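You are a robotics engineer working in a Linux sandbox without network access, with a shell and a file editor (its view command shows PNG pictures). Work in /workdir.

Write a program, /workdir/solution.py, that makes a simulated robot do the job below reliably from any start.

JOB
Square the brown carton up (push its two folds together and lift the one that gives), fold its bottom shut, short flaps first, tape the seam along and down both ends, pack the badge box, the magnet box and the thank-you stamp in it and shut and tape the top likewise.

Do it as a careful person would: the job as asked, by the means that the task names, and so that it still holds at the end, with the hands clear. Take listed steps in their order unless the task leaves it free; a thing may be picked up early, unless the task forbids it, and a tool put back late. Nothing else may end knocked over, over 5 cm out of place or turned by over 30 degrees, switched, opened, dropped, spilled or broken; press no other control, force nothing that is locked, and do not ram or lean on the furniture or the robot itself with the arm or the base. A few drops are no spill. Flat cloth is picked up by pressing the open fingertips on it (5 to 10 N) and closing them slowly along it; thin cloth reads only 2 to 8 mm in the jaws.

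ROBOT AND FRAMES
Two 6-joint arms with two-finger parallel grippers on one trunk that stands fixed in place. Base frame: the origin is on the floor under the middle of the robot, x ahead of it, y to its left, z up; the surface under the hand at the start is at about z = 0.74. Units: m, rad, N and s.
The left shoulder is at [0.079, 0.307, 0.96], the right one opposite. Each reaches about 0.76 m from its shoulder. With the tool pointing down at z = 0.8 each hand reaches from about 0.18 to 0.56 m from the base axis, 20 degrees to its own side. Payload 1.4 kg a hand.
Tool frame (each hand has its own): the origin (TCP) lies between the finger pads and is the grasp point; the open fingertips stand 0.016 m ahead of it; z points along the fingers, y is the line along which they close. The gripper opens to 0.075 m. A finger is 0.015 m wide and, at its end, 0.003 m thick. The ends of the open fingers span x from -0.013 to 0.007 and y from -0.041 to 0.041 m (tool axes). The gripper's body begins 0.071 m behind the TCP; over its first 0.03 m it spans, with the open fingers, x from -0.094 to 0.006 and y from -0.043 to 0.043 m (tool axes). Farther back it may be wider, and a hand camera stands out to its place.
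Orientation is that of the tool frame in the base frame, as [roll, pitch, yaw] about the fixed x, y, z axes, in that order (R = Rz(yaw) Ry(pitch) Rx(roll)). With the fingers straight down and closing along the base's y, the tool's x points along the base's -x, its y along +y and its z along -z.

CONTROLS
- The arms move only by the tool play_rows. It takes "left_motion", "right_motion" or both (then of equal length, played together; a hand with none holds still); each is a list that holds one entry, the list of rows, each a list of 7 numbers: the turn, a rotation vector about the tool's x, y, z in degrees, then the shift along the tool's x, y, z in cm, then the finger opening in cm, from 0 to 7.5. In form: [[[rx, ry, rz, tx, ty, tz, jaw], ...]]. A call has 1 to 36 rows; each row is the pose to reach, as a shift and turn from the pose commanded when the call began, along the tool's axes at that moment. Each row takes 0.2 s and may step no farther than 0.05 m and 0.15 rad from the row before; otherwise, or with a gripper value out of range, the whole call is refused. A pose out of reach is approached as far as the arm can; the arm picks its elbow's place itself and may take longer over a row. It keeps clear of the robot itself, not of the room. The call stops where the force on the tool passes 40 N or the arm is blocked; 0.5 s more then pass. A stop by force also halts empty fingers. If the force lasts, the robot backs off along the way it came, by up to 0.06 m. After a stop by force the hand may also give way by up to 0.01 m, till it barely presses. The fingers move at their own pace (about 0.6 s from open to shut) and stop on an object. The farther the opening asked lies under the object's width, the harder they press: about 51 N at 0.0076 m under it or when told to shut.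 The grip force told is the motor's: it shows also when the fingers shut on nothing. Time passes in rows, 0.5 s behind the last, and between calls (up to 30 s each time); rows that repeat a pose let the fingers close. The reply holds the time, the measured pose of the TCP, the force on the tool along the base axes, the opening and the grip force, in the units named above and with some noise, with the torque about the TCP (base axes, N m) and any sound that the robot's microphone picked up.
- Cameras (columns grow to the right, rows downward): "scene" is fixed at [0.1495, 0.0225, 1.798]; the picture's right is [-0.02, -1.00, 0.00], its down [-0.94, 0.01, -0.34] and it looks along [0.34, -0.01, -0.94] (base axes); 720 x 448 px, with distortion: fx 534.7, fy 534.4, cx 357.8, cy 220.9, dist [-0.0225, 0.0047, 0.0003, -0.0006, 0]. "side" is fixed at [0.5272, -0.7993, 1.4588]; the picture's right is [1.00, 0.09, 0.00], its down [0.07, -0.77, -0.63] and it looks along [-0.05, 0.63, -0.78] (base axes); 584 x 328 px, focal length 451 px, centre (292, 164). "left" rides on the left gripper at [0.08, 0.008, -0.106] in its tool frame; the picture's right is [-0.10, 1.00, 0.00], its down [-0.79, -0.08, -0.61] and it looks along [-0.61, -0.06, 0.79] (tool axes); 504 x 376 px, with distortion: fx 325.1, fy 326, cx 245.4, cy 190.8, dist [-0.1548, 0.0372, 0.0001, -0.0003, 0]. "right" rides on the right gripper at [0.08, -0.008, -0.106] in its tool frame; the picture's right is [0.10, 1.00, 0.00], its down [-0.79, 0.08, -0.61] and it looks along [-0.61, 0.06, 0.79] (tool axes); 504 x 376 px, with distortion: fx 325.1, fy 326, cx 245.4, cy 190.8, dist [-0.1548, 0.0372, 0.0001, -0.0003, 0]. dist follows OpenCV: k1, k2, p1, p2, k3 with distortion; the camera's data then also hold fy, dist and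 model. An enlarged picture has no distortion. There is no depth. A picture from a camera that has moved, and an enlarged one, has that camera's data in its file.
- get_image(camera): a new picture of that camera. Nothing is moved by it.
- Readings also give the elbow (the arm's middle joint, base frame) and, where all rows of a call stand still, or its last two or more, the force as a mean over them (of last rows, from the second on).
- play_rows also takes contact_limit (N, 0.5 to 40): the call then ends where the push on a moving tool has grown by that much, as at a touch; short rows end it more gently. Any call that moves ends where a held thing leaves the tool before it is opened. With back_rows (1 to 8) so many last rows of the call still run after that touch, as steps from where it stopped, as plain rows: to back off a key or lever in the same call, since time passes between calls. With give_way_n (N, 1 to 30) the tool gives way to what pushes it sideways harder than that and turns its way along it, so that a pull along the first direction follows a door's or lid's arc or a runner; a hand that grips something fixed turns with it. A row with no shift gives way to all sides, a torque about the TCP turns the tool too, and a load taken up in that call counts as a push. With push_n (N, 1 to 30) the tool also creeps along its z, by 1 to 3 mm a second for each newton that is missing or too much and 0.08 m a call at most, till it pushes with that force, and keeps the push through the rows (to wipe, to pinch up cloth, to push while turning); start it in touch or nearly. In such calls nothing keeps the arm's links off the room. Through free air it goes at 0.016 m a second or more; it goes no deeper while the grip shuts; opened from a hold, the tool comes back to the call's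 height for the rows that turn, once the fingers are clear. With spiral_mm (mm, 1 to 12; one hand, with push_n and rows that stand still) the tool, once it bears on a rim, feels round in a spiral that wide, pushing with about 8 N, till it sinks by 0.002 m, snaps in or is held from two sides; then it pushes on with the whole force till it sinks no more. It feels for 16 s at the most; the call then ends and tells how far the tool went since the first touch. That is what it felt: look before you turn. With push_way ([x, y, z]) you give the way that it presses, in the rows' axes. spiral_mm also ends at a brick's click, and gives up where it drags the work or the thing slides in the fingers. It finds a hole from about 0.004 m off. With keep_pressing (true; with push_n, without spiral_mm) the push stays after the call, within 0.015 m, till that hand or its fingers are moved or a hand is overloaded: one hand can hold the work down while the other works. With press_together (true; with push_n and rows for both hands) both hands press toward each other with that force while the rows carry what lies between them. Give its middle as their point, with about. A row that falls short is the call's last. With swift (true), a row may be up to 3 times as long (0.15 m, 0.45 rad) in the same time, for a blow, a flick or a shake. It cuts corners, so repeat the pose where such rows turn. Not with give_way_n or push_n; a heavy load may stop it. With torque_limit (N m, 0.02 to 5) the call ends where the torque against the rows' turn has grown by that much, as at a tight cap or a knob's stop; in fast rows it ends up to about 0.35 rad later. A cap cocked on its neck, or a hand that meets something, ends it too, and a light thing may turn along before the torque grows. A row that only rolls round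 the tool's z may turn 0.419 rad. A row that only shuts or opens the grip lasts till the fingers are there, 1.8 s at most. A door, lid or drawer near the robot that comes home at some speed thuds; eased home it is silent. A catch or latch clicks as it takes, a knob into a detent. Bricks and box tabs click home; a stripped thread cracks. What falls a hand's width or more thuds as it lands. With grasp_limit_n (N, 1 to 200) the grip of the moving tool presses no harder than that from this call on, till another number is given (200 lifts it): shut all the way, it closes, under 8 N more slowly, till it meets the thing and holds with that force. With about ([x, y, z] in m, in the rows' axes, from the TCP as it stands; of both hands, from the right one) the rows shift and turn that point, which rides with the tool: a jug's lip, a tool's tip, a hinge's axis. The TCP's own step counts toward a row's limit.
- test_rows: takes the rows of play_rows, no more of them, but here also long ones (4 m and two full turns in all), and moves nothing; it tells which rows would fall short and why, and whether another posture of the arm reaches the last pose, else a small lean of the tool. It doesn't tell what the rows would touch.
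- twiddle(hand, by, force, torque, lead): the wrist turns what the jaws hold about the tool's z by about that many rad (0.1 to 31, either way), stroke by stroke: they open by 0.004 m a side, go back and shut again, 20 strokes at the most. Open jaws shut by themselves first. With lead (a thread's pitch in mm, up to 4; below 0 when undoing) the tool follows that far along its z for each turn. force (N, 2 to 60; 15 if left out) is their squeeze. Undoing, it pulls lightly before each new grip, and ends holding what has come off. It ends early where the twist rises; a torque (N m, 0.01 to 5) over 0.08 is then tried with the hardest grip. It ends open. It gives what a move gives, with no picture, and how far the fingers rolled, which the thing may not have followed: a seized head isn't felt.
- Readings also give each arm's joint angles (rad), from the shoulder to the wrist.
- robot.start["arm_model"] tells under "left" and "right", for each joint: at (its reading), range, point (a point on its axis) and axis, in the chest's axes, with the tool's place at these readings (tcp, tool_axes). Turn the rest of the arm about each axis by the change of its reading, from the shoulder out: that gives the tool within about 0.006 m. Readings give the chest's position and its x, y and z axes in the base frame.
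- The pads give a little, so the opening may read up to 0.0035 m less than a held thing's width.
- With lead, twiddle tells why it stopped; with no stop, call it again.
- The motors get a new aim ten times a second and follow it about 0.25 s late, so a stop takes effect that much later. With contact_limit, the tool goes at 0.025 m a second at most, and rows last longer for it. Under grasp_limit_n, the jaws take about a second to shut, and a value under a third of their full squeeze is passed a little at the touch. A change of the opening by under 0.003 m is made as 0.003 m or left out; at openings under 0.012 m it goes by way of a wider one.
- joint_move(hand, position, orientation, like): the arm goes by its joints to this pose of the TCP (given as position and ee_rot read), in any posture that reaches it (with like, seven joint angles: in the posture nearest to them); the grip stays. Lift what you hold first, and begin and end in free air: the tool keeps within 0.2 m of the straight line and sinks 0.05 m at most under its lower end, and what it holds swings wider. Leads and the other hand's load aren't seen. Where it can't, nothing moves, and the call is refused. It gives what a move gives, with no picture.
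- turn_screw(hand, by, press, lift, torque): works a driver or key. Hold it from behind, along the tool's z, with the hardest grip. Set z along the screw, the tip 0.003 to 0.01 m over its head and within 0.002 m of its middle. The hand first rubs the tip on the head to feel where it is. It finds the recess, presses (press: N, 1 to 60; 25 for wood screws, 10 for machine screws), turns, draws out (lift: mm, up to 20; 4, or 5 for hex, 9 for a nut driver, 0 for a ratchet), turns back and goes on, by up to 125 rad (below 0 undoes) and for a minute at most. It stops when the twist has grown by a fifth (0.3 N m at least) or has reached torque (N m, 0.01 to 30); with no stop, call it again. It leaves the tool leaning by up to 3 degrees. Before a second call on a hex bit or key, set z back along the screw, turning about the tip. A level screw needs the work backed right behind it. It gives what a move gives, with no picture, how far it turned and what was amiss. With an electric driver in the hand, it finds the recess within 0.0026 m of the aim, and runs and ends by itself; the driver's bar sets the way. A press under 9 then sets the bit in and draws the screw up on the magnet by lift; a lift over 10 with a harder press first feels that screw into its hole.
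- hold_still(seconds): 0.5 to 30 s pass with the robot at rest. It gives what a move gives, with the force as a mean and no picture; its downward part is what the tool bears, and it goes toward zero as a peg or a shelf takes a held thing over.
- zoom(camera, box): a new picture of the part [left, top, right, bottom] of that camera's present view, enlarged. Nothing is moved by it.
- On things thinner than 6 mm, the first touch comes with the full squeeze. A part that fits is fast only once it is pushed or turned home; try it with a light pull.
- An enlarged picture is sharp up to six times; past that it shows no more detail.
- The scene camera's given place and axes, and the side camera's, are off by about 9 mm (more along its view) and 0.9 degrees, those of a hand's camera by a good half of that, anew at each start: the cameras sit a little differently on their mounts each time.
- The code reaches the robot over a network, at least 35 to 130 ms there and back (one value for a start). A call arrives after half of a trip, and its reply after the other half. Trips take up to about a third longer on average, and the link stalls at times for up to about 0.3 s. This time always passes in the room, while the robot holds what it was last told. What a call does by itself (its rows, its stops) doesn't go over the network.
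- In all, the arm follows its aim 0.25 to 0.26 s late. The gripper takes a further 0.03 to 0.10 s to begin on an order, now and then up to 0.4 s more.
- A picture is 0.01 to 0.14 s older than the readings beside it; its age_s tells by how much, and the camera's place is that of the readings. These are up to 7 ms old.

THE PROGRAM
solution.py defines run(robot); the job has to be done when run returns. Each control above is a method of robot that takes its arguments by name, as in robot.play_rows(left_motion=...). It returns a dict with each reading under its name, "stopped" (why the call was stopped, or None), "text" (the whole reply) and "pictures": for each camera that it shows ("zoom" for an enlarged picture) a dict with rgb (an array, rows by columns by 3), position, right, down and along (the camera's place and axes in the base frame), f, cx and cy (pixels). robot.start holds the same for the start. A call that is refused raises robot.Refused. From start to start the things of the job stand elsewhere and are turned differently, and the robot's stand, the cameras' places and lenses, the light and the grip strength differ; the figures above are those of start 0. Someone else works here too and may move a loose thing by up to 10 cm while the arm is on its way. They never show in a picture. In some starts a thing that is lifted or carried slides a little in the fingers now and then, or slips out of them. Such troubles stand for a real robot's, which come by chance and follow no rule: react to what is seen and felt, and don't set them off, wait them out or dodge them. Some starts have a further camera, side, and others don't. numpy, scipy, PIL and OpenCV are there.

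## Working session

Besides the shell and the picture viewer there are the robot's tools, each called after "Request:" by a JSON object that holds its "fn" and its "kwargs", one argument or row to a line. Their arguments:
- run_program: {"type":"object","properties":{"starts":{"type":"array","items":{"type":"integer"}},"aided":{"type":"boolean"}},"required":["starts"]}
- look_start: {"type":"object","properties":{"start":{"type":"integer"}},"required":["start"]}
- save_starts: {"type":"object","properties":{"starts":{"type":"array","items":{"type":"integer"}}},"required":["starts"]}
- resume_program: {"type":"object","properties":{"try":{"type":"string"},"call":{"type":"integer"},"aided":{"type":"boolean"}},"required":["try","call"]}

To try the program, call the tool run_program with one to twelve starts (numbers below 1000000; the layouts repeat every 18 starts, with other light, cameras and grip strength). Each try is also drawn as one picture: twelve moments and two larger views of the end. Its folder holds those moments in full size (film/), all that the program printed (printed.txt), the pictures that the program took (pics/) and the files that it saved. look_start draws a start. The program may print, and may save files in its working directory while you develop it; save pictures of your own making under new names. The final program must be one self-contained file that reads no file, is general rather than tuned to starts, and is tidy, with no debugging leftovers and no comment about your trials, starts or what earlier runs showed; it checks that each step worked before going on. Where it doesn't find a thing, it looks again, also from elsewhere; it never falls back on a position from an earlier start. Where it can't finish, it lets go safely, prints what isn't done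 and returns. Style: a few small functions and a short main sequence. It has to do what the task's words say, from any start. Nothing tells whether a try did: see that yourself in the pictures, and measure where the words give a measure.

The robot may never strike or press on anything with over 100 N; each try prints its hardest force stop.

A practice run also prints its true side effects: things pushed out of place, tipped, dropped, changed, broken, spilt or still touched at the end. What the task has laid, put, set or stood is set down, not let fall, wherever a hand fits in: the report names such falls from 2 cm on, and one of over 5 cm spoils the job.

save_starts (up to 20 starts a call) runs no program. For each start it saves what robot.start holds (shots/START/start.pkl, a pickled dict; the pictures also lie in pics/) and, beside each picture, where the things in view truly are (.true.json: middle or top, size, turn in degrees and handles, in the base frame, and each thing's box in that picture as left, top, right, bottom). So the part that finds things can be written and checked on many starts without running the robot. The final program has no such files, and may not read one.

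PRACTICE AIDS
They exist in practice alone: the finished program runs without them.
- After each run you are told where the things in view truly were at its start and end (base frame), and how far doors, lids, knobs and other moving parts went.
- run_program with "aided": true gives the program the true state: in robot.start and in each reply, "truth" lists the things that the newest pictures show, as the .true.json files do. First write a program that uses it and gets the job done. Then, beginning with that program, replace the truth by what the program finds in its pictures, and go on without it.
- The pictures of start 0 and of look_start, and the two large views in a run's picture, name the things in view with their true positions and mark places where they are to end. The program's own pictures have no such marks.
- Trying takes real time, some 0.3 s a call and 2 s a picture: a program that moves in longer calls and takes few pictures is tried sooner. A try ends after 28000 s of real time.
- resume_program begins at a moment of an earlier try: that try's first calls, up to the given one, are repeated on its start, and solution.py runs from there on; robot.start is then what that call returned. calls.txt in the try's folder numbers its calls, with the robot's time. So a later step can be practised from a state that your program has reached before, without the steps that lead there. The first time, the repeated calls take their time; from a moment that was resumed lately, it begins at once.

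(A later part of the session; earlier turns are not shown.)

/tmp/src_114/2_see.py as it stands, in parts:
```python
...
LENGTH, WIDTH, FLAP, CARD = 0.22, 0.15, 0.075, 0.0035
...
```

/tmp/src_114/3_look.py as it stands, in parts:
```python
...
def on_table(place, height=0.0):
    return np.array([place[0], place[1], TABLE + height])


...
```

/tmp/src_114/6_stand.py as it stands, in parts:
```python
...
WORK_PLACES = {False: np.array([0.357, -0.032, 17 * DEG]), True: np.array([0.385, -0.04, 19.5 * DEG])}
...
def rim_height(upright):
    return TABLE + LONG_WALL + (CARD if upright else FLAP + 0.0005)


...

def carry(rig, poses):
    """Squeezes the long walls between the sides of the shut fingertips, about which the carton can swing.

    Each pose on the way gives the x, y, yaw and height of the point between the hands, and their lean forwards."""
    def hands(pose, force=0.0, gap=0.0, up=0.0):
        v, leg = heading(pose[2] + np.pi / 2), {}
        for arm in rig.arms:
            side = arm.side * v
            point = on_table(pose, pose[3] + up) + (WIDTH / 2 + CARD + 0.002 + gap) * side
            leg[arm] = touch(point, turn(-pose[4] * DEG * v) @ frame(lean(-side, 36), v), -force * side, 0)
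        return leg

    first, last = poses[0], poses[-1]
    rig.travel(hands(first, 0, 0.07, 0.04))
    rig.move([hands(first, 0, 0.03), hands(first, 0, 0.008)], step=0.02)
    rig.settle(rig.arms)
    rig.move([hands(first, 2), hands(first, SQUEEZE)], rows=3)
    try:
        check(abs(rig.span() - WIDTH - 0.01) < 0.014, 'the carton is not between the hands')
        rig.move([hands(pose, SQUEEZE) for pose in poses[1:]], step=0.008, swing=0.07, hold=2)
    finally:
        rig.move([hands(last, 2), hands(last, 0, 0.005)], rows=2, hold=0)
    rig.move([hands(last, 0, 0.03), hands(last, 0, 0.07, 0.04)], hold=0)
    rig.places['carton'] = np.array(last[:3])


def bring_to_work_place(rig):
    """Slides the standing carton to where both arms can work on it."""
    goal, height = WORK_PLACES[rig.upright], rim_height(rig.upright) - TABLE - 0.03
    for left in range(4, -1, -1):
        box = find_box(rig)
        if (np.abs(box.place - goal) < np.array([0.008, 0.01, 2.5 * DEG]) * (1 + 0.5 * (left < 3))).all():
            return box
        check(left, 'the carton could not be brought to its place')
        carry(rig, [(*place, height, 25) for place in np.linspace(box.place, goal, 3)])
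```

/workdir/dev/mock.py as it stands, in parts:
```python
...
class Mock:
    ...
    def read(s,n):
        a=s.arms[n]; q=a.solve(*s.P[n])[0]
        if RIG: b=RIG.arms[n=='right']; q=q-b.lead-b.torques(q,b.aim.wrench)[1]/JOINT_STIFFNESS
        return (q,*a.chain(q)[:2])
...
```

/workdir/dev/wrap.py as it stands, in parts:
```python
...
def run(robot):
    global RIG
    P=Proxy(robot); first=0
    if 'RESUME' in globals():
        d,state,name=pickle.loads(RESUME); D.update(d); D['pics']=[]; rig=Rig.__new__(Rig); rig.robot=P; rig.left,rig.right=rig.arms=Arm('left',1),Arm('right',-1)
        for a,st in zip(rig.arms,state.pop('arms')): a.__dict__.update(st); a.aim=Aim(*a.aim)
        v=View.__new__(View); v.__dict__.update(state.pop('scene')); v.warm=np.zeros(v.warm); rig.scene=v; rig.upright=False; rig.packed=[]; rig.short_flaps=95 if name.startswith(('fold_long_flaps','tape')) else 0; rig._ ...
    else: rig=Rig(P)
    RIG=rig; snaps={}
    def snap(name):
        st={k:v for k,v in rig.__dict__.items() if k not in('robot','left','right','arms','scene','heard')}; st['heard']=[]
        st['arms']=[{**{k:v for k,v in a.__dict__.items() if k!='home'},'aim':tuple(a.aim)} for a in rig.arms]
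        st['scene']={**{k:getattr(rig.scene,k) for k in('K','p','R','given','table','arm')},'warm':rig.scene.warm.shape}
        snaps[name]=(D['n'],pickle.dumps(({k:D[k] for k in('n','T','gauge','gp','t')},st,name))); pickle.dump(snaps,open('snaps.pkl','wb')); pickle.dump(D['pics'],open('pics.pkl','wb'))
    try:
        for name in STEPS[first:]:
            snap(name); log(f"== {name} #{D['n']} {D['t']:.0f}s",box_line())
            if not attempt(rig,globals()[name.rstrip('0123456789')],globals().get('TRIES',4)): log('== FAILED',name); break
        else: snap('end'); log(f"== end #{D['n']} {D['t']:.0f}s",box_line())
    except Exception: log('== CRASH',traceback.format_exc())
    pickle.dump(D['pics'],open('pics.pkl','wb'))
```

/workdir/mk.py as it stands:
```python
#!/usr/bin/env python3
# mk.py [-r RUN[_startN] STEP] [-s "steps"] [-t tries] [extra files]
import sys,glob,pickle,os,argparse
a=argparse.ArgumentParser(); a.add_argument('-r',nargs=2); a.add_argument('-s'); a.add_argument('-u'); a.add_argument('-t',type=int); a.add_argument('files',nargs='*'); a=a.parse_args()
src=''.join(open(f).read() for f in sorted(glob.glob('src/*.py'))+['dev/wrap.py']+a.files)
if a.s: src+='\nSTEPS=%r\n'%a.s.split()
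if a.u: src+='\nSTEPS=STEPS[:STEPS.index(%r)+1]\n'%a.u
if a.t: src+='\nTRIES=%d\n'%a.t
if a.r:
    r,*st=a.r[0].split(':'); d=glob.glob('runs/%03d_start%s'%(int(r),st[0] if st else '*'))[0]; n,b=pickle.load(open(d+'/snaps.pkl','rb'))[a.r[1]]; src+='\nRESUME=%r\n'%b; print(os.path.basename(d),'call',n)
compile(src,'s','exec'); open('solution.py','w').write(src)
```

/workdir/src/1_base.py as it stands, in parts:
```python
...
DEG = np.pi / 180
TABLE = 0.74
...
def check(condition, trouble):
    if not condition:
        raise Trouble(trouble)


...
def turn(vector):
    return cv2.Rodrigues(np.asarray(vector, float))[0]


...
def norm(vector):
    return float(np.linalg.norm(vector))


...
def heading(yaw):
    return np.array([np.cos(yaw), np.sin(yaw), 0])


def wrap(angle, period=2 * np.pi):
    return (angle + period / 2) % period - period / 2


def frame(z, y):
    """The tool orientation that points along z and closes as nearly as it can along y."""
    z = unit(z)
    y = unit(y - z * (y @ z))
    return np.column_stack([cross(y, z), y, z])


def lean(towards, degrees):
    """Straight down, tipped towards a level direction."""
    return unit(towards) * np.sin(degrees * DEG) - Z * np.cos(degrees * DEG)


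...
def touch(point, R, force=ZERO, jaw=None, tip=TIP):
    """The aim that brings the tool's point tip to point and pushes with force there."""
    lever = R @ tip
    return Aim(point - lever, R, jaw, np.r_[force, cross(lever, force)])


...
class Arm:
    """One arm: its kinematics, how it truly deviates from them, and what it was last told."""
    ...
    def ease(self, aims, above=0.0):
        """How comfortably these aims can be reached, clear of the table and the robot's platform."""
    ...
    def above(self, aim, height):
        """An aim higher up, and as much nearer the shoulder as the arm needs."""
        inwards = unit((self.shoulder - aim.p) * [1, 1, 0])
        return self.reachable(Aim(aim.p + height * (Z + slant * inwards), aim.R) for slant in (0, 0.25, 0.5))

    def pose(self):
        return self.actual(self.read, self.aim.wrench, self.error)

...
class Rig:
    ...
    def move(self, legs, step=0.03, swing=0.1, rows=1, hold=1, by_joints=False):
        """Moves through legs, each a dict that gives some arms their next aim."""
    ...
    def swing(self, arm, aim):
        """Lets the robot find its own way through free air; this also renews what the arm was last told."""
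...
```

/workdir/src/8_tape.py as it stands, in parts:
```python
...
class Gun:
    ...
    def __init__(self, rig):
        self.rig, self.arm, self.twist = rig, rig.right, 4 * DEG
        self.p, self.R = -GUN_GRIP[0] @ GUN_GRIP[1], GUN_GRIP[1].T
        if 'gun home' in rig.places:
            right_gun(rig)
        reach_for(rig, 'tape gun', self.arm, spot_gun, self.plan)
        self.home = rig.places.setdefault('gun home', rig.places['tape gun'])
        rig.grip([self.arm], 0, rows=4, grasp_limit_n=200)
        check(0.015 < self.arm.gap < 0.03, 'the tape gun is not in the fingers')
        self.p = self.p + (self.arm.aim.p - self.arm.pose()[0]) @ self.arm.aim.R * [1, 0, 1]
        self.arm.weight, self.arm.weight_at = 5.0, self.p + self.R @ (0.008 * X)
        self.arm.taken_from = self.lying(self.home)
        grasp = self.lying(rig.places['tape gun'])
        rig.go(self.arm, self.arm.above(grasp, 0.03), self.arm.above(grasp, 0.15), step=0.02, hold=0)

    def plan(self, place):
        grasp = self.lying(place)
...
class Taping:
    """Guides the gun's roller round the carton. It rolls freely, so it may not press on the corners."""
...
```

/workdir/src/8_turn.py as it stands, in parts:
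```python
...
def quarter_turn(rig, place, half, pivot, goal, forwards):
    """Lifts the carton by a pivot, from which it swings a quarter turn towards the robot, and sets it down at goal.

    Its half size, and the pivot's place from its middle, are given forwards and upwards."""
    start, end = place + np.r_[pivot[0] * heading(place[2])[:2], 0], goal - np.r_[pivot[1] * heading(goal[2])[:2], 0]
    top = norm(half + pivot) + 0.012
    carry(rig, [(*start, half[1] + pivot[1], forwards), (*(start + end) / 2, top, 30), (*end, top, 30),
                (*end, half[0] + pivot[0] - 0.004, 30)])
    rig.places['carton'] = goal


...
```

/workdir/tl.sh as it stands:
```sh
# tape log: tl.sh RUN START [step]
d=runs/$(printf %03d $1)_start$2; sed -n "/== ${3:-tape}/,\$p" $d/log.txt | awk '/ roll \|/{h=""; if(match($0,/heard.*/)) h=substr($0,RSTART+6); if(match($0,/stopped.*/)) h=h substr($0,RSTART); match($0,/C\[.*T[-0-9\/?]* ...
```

```bash
cd /workdir && cat > /tmp/e.py <<'EOF'
def sub(path,a,b):
    s=open(path).read(); assert s.count(a)==1,(path,a,s.count(a)); open(path,'w').write(s.replace(a,b))
B,I,S,T='src/1_base.py','src/4_items.py','src/6_stand.py','src/8_tape.py'
sub(B,'''"""An aim higher up, and as much nearer the shoulder as the arm needs."""''','''"""An aim higher up; and nearer the shoulder, if the arm is stretched."""''')
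sub(B,"for slant in (0, 0.25, 0.5))","for slant in (0, 0.6))")
sub(T,"check(0.015 < self.arm.gap < 0.03, 'the tape gun is not in the fingers')","check(0.015 < self.arm.gap < 0.037, 'the tape gun is not in the fingers')")
sub(T,"""self.arm.above(grasp, 0.15), step=0.02, hold=0)
""","""self.arm.above(grasp, 0.15), step=0.02, hold=0)
        check(self.arm.gap < 0.027, 'the tape gun sits askew in the fingers')
""")
sub(S,'''def carry(rig, poses):
    """Squeezes the long walls between the sides of the shut fingertips, about which the carton can swing.

    Each pose on the way gives the x, y, yaw and height of the point between the hands, and their lean forwards."""
    def hands(pose, force=0.0, gap=0.0, up=0.0):
        v, leg = heading(pose[2] + np.pi / 2), {}
        for arm in rig.arms:
            side = arm.side * v
            point = on_table(pose, pose[3] + up) + (WIDTH / 2 + CARD + 0.002 + gap) * side
            leg[arm] = touch(point, turn(-pose[4] * DEG * v) @ frame(lean(-side, 36), v), -force * side, 0)
        return leg

    first, last = poses[0], poses[-1]
''','''def on_walls(rig, pose, force=0.0, gap=0.0, up=0.0):
    """Both hands on the long walls; pose gives the x, y, yaw and height of the point between them, and their lean."""
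    v, leg = heading(pose[2] + np.pi / 2), {}
    for arm in rig.arms:
        side = arm.side * v
        point = on_table(pose, pose[3] + up) + (WIDTH / 2 + CARD + 0.002 + gap) * side
        leg[arm] = touch(point, turn(-pose[4] * DEG * v) @ frame(lean(-side, 36), v), -force * side, 0)
    return leg


def ahead_of(place, by):
    return place + np.r_[by * heading(place[2])[:2], 0]


def carry(rig, poses):
    """Squeezes the long walls between the sides of the shut fingertips, about which the carton can swing."""
    hands, first, last = partial(on_walls, rig), poses[0], poses[-1]
''')
sub(S,"""    rig.move([hands(last, 0, 0.03), hands(last, 0, 0.07, 0.04)], hold=0)
    rig.places['carton'] = np.array(last[:3])
""","""    rig.move([hands(last, 0, 0.03), hands(last, 0, 0.07, 0.04)], hold=0)
""")
sub(S,"""        carry(rig, [(*place, height, 25) for place in np.linspace(box.place, goal, 3)])
""","""        ways = [[(*ahead_of(place, by), height, forwards) for place in np.linspace(box.place, goal, 3)]
                for by, forwards in ((0, 25), (-0.03, 35), (0.03, 15), (-0.06, 35), (0.06, 10))]
        carry(rig, max(ways, key=lambda way: min(0, *(arm.ease([aim]) for arm, aim
                                                      in on_walls(rig, way[0], 0, 0.07, 0.04).items()))))
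        rig.places['carton'] = goal
""")
sub('src/8_turn.py',"""    start, end = place + np.r_[pivot[0] * heading(place[2])[:2], 0], goal - np.r_[pivot[1] * heading(goal[2])[:2], 0]
    top = norm(half + pivot) + 0.012
""","""    start, end, top = ahead_of(place, pivot[0]), ahead_of(goal, -pivot[1]), norm(half + pivot) + 0.012
""")
sub('src/9_main.py',"tries=4","tries=7")
sub('dev/wrap.py',"globals().get('TRIES',4)","globals().get('TRIES',7)")
EOF
python3 /tmp/e.py; cat > /tmp/p.py <<'EOF'
import pickle,glob,numpy as np
exec(''.join(open(f).read() for f in sorted(glob.glob('src/*.py'))))
np.set_printoptions(precision=2,suppress=True,linewidth=200)
class R: pass
rig=R(); rig.left,rig.right=rig.arms=Arm('left',1),Arm('right',-1)
for up in (False,True):
  h=rim_height(up)-TABLE-0.03
  for place in (WORK_PLACES[up],WORK_PLACES[up]+[.015,0,.1],WORK_PLACES[up]+[-.02,.01,-.1],[.433,-.027,40*DEG],[.45,0,0],[.3,-.05,30*DEG],[.3,-.05,0],[.38,-.13,17*DEG],[.38,.07,17*DEG]):
    place=np.array(place); print(up,place,[np.array([arm.ease([aim]) for arm,aim in on_walls(rig,(*ahead_of(place,by),h,f),0,.07,.04).items()]).min().round(2).item() for by,f in ((0, 25), (-0.03, 35), (0.03, 15), (-0.06, 35), (0.06, 10))])
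EOF
python3 /tmp/p.py
```

```text
False [ 0.36 -0.03  0.3 ] [0.61, 0.45, 0.45, 0.42, 0.25]
False [ 0.37 -0.03  0.4 ] [0.57, 0.47, 0.27, 0.45, -0.03]
False [ 0.34 -0.02  0.2 ] [0.61, 0.43, 0.62, 0.39, 0.46]
False [ 0.43 -0.03  0.7 ] [-0.73, 0.15, -1.78, 0.19, -2.55]
False [0.45 0.   0.  ] [0.96, 0.9, 0.69, 0.67, 0.45]
False [ 0.3  -0.05  0.52] [0.48, 0.5, 0.28, 0.45, 0.11]
False [ 0.3  -0.05  0.  ] [0.68, 0.47, 0.74, 0.41, 0.64]
False [ 0.38 -0.13  0.3 ] [0.4, 0.56, 0.16, 0.52, -0.07]
False [0.38 0.07 0.3 ] [0.66, 0.45, 0.55, 0.39, 0.2]
True [ 0.39 -0.04  0.34] [0.28, 0.09, 0.46, 0.1, 0.31]
True [ 0.4  -0.04  0.44] [0.28, 0.1, 0.33, 0.1, -0.31]
True [ 0.36 -0.03  0.24] [0.28, 0.09, 0.46, 0.09, 0.56]
True [ 0.43 -0.03  0.7 ] [-0.31, 0.1, -1.39, 0.1, -2.19]
True [0.45 0.   0.  ] [0.96, 0.76, 0.93, 0.64, 0.71]
True [ 0.3  -0.05  0.52] [0.22, 0.1, 0.25, 0.1, 0.37]
True [ 0.3  -0.05  0.  ] [0.27, 0.08, 0.45, 0.08, 0.59]
True [ 0.38 -0.13  0.3 ] [0.29, 0.1, 0.41, 0.1, 0.21]
True [0.38 0.07 0.3 ] [0.27, 0.09, 0.45, 0.09, 0.54]
```

```bash
cd /workdir && cat > /tmp/d.py <<'EOF'
_i=Taping.__init__
def _init(s,*a): _i(s,*a); s.felt=-0.002
Taping.__init__=_init
EOF
./mk.py -r 115:51 tape -u tape -t 1 /tmp/d.py
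```

```text
115_start51 call 194
```

Request:
{"fn": "resume_program", "kwargs": {
  "try": "115_start51",
  "call": 194,
  "aided": true
}}

```text
start 51: the program ran to its end; ended at 445 s after 102 calls; force stops 0; side effects: none; picture: runs/119_start51/film.png
truly, at the start (base frame, m): brown carton middle [0.33, -0.055, 0.742], turned -84.0 degrees; badge box middle [0.413, 0.148, 0.755], turned 78.0 degrees; brown carton inside top [0.286, -0.06, 0.818], turned -84.0 degrees; magnet box middle [0.611, 0.204, 0.757], turned 142.0 degrees; thank-you stamp middle [0.498, 0.107, 0.752], turned 74.0 degrees; brown carton back wall middle [0.346, -0.204, 0.751], turned to 178.0 degrees (shut 90.0, open 0.0); brown carton back top flap middle [0.435, -0.194, 0.751], turned to 0.0 degrees (shut 90.0, open 0.0); brown carton right wall middle [0.35, -0.239, 0.744], turned to 2.0 degrees (shut 90.0, open 0.0); brown carton back bottom flap middle [0.258, -0.214, 0.751], turned to 0.0 degrees (shut 90.0, open 0.0); brown carton right top flap middle [0.435, -0.23, 0.744], turned to -0.0 degrees (shut 90.0, open 0.0); brown carton right bottom flap middle [0.266, -0.248, 0.744], turned to -0.0 degrees (shut 90.0, open 0.0); brown carton left wall middle [0.326, -0.02, 0.748], turned to 2.0 degrees (shut 90.0, open 0.0); brown carton front top flap middle [0.418, -0.045, 0.742], turned to 0.0 degrees (shut 90.0, open 0.0); brown carton front bottom flap middle [0.242, -0.065, 0.742], turned to 0.0 degrees (shut 90.0, open 0.0); brown carton left top flap middle [0.411, -0.011, 0.748], turned to 0.0 degrees (shut 90.0, open 0.0); brown carton left bottom flap middle [0.242, -0.029, 0.748], turned to 0.0 degrees (shut 90.0, open 0.0)
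truly, at the end (base frame, m): brown carton middle [0.337, 0.051, 0.866], turned -162.0 degrees; badge box middle [0.278, 0.325, 0.755], turned 39.0 degrees; brown carton inside top [0.36, -0.023, 0.911], turned -162.0 degrees; magnet box middle [0.486, 0.328, 0.757], turned -180.0 degrees; thank-you stamp middle [0.379, 0.326, 0.752], turned 0.0 degrees; brown carton back wall middle [0.377, -0.098, 0.866], turned to 92.6 degrees (shut 90.0, open 0.0); brown carton back bottom flap middle [0.365, -0.061, 0.917], turned to 90.6 degrees (shut 90.0, open 0.0); teal tape gun middle [0.443, -0.465, 0.769], turned -13.0 degrees; brown carton right bottom flap middle [0.286, -0.048, 0.905], turned to 102.3 degrees (shut 90.0, open 0.0); brown carton right wall middle [0.25, -0.057, 0.866], turned to 87.4 degrees (shut 90.0, open 0.0); brown carton front bottom flap middle [0.348, 0.014, 0.917], turned to 90.5 degrees (shut 90.0, open 0.0); brown carton back top flap middle [0.377, -0.097, 0.778], turned to 0.6 degrees (shut 90.0, open 0.0); brown carton right top flap middle [0.25, -0.057, 0.782], turned to -0.0 degrees (shut 90.0, open 0.0); brown carton left bottom flap middle [0.427, 0.0, 0.908], turned to 98.1 degrees (shut 90.0, open 0.0); brown carton front top flap middle [0.337, 0.05, 0.778], turned to 0.4 degrees (shut 90.0, open 0.0)
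truly, parts that move: brown carton back wall turns from 90 (shut) to 0 (open) degrees: 178 at the start, 45 to 178 on the way, 92.6 at the end; brown carton back top flap turns from 90 (shut) to 0 (open) degrees: 0 at the start, -2.7 to 4 on the way, 0.6 at the end; brown carton right wall turns from 90 (shut) to 0 (open) degrees: 2 at the start, 2 to 135 on the way, 87.4 at the end; brown carton back bottom flap turns from 90 (shut) to 0 (open) degrees: 0 at the start, -22.4 to 90.7 on the way, 90.6 at the end; brown carton right top flap turns from 90 (shut) to 0 (open) degrees: -0 at the start, -0 to -0 on the way, -0 at the end; brown carton right bottom flap turns from 90 (shut) to 0 (open) degrees: -0 at the start, -0 to 172 on the way, 102.3 at the end; brown carton left wall turns from 90 (shut) to 0 (open) degrees: 2 at the start, 2 to 135 on the way, 87.4 at the end; brown carton front top flap turns from 90 (shut) to 0 (open) degrees: 0 at the start, -0.5 to 3.7 on the way, 0.4 at the end
```

```bash
cd /workdir && ./tl.sh 119 51 | grep -v hold_ | tail -34 | cut -c1-120
```

```text
#249 24 13 7.0 T [12 0 13] R[25 -4 13] al 60  rip
#250 11 13 7.0 T [-2 1 14] R[11 -2 13] al 60  rip
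#251 -1 13 7.0 T [-18 2 14] R[-4 -1 13] al 60  rip
#252 -14 13 7.0 T [-34 2 14] R[-20 -1 13] al 59  
#253 -27 13 7.0 T [-46 2 13] R[-32 -1 13] al 58  rip
#254 -39 13 7.0 T [-55 2 13] R[-41 -2 13] al 57  rip
#255 -52 13 7.0 T [-66 1 14] R[-52 -3 13] al 55  
#256 -65 13 7.0 T [-80 -1 13] R[-65 -3 13] al 56  rip
#257 -77 13 7.0 T [-93 0 14] R[-79 -2 13] al 54  rip
#258 -90 13 7.0 T [-106 -1 14] R[-92 -2 13] al 53  
  box [355 -26] [18 89 2 95 95 90 90] 0.85 0.95 true C[355 -26 866] az18 B98/102/90/91
#265 -98 13 6 T [-139 -12 -20] R[-125 -12 -18] al 60  
#266 -136 -17 0.0 T [-157 4 -8] R[-143 5 -11] al 41  
#267 -136 -17 0.0 T [-155 3 -11] R[-141 2 -14] al 41  
#268 -136 -17 0.0 T [-153 -1 -12] R[-139 0 -15] al 41  
#269 -136 -17 0.0 T [-148 -7 -12] R[-136 -5 -16] al 40  
#270 -126 -17 2.5 T [-128 -14 -13] R[-114 -12 -15] al 38  
#271 -126 -17 2.5 T [-127 -7 -22] R[-126 -5 -22] al 41  
#272 -126 -17 2.5 T [-126 -6 -19] R[-126 -3 -20] al 40  
#273 -126 -17 5.5 T [-125 -5 -18] R[-125 -2 -18] al 40  rip
#274 -126 -29 5.5 T [-126 -5 -20] R[-124 -1 -18] al 39  
#275 -126 -29 5.5 T [-128 -4 -27] R[-126 -1 -26] al 41  
#276 -126 -40 5.5 T [-127 -4 -36] R[-125 -1 -33] al 40  
#277 -126 -40 5.5 T [-127 -4 -39] R[-127 -1 -38] al 40  rip
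#278 -126 -52 5.5 T [-127 -7 -51] R[-125 -3 -47] al 40  
#279 -126 -64 5.5 T [-126 -10 -70] R[-127 -6 -67] al 41  
#280 -128 -64 5 T [-127 -2 -68] R[-130 0 -68] al 47  snap
#281 418s cut |l[391 -17 917] e[-4 -1 1]1d F[-1 1 23] g75 |r[122 -83 1017] e[-2 1 8]2d F[1 -1 -2] g22 C[355 -26 866] az1
#282 420s cut |l[394 -16 978] e[0 0 2]1d F[-2 2 -1] g75 |r[160 -71 1129] e[0 2 0]1d F[-2 2 -6] g22 C[354 -25 866] az18 B
  box [354 -26] [18 88 2 95 95 90 90] 0.94 0.96 true C[354 -25 866] az18 B98/102/90/91
  flaps [95. 95. 90. 90.]
#293 440s check_tape |l[467 60 951] e[-3 -2 -2]0d F[-3 2 -1] g75 |r[245 -117 949] e[-1 0 -1]1d F[0 -1 1] g50 C[354 -25 8
  bare [0. 0. 0.]
== end #296 445s C[354 -25 866] az18 B98/102/90/91
```

```bash
cd /workdir && for r in 109_start45 107_start24 109_start39; do echo $r; grep -E "level|span|folds_give|TROUBLE" runs/$r/log.txt | sed 's/ el.* W/ W/; s/ B[-0-9\/?]* T[-0-9\/?]*//; s/stopped:.*/STOP/; s/ g[0-9]*//g' | head -9 | cut -c1-190; done; grep -h "  level" runs/10[579]_start*/log.txt | awk '{gsub(/[][]/,""); printf "%d/%d ",$2*1000,$3*1000}'
```

```text
109_start45
  level [-0.002 -0.004]
#108 131s folds_give |l[378 101 744] e[1 5 4]2d F[0 0 1] |r[386 -275 739] e[-6 4 -4]2d F[0 0 1]  STOP
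#109 131s folds_give |l[378 101 744] e[0 0 -1]0d F[0 0 -1] |r[386 -274 739] e[-6 5 -4]2d F[0 -1 0] 
#110 132s folds_give |l[378 101 743] e[0 1 -1]0d F[0 0 0] |r[386 -273 739] e[0 -1 0]0d F[0 0 0] 
  TROUBLE square stopped in row 4 (left hand): the force on the tool passed its limit at 40 N (the readings are from after the stop); the commanded pose is now the measured one
  level [-0.002 -0.004]
#125 152s folds_give |l[377 110 739] e[-2 4 0]1d F[-1 10 6] |r[384 -257 742] e[-7 12 -1]3d F[2 -6 -2] 
  span 0.3671749502361336
#126 154s folds_give |l[378 107 738] e[-1 0 -2]1d F[-1 18 2] |r[387 -258 762] e[-4 9 1]3d F[0 -16 0] 
107_start24
  level [-0.002 -0.003]
#115 143s folds_give |l[381 114 741] e[-2 6 2]1d F[0 -1 0] |r[392 -264 740] e[-6 3 -4]1d F[0 0 0]  STOP
#116 144s folds_give |l[381 113 741] e[0 0 0]0d F[0 0 -1] |r[392 -264 740] e[-6 3 -4]1d F[1 -1 1] 
#117 145s folds_give |l[381 113 741] e[0 0 0]0d F[0 0 0] |r[392 -263 740] e[0 -1 0]0d F[0 0 0] 
  TROUBLE square stopped in row 4 (left hand): the force on the tool passed its limit at 40 N (the readings are from after the stop); the commanded pose is now the measured one
  level [-0.003 -0.003]
#132 165s folds_give |l[381 119 738] e[-3 2 -2]1d F[2 10 5] |r[393 -250 741] e[-4 8 -3]2d F[4 -6 -1] 
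  span 0.36947722739548056
#133 167s folds_give |l[382 121 734] e[-2 4 -5]1d F[-2 18 3] |r[394 -250 761] e[-4 7 -1]2d F[0 -18 1] 
109_start39
  level [-0.001 -0.   ]
#109 140s folds_give |l[385 100 740] e[-3 6 -1]1d F[-3 10 5] |r[391 -274 743] e[-6 8 -3]2d F[2 -7 0] 
  span 0.37345680588596264
#110 142s folds_give |l[389 99 738] e[0 6 -2]1d F[-3 19 0] |r[392 -274 763] e[-5 6 -1]2d F[0 -19 -1] 
#111 144s folds_give |l[392 98 739] e[3 5 -2]1d F[3 15 -1] |r[390 -272 805] e[-7 -10 -4]2d F[0 -16 2] 
  span 18 0.37455409827803304 0.37548753495421877
#112 147s folds_give |l[396 98 740] e[8 4 -1]2d F[-2 7 4] |r[396 -277 746] e[-2 5 0]1d F[-3 -5 0] 
  span 0.3748016272731036
#113 149s folds_give |l[396 98 737] e[7 4 -3]2d F[-2 25 2] |r[393 -276 764] e[-4 4 0]1d F[1 -24 -1] 
-2/-1 -4/0 -4/1 -7/-1 -3/-4 -3/-4 -7/-1 -2/-3 -3/-3 -1/0 -3/-2 -4/0 -3/-2 -1/-2 -2/-1 -5/0 -3/-1 -5/-4 -5/-1 -5/0 -3/0 -3/-1 -2/-2 -1/0 -1/0 -5/-3 -2/-3 -2/-3 -2/0 -1/0 -2/-4 -2/-4 -3/-2 1/-2 
```

```bash
cd /workdir && ./mk.py && cp -r src /tmp/src_120
```

```text
(no output)
```

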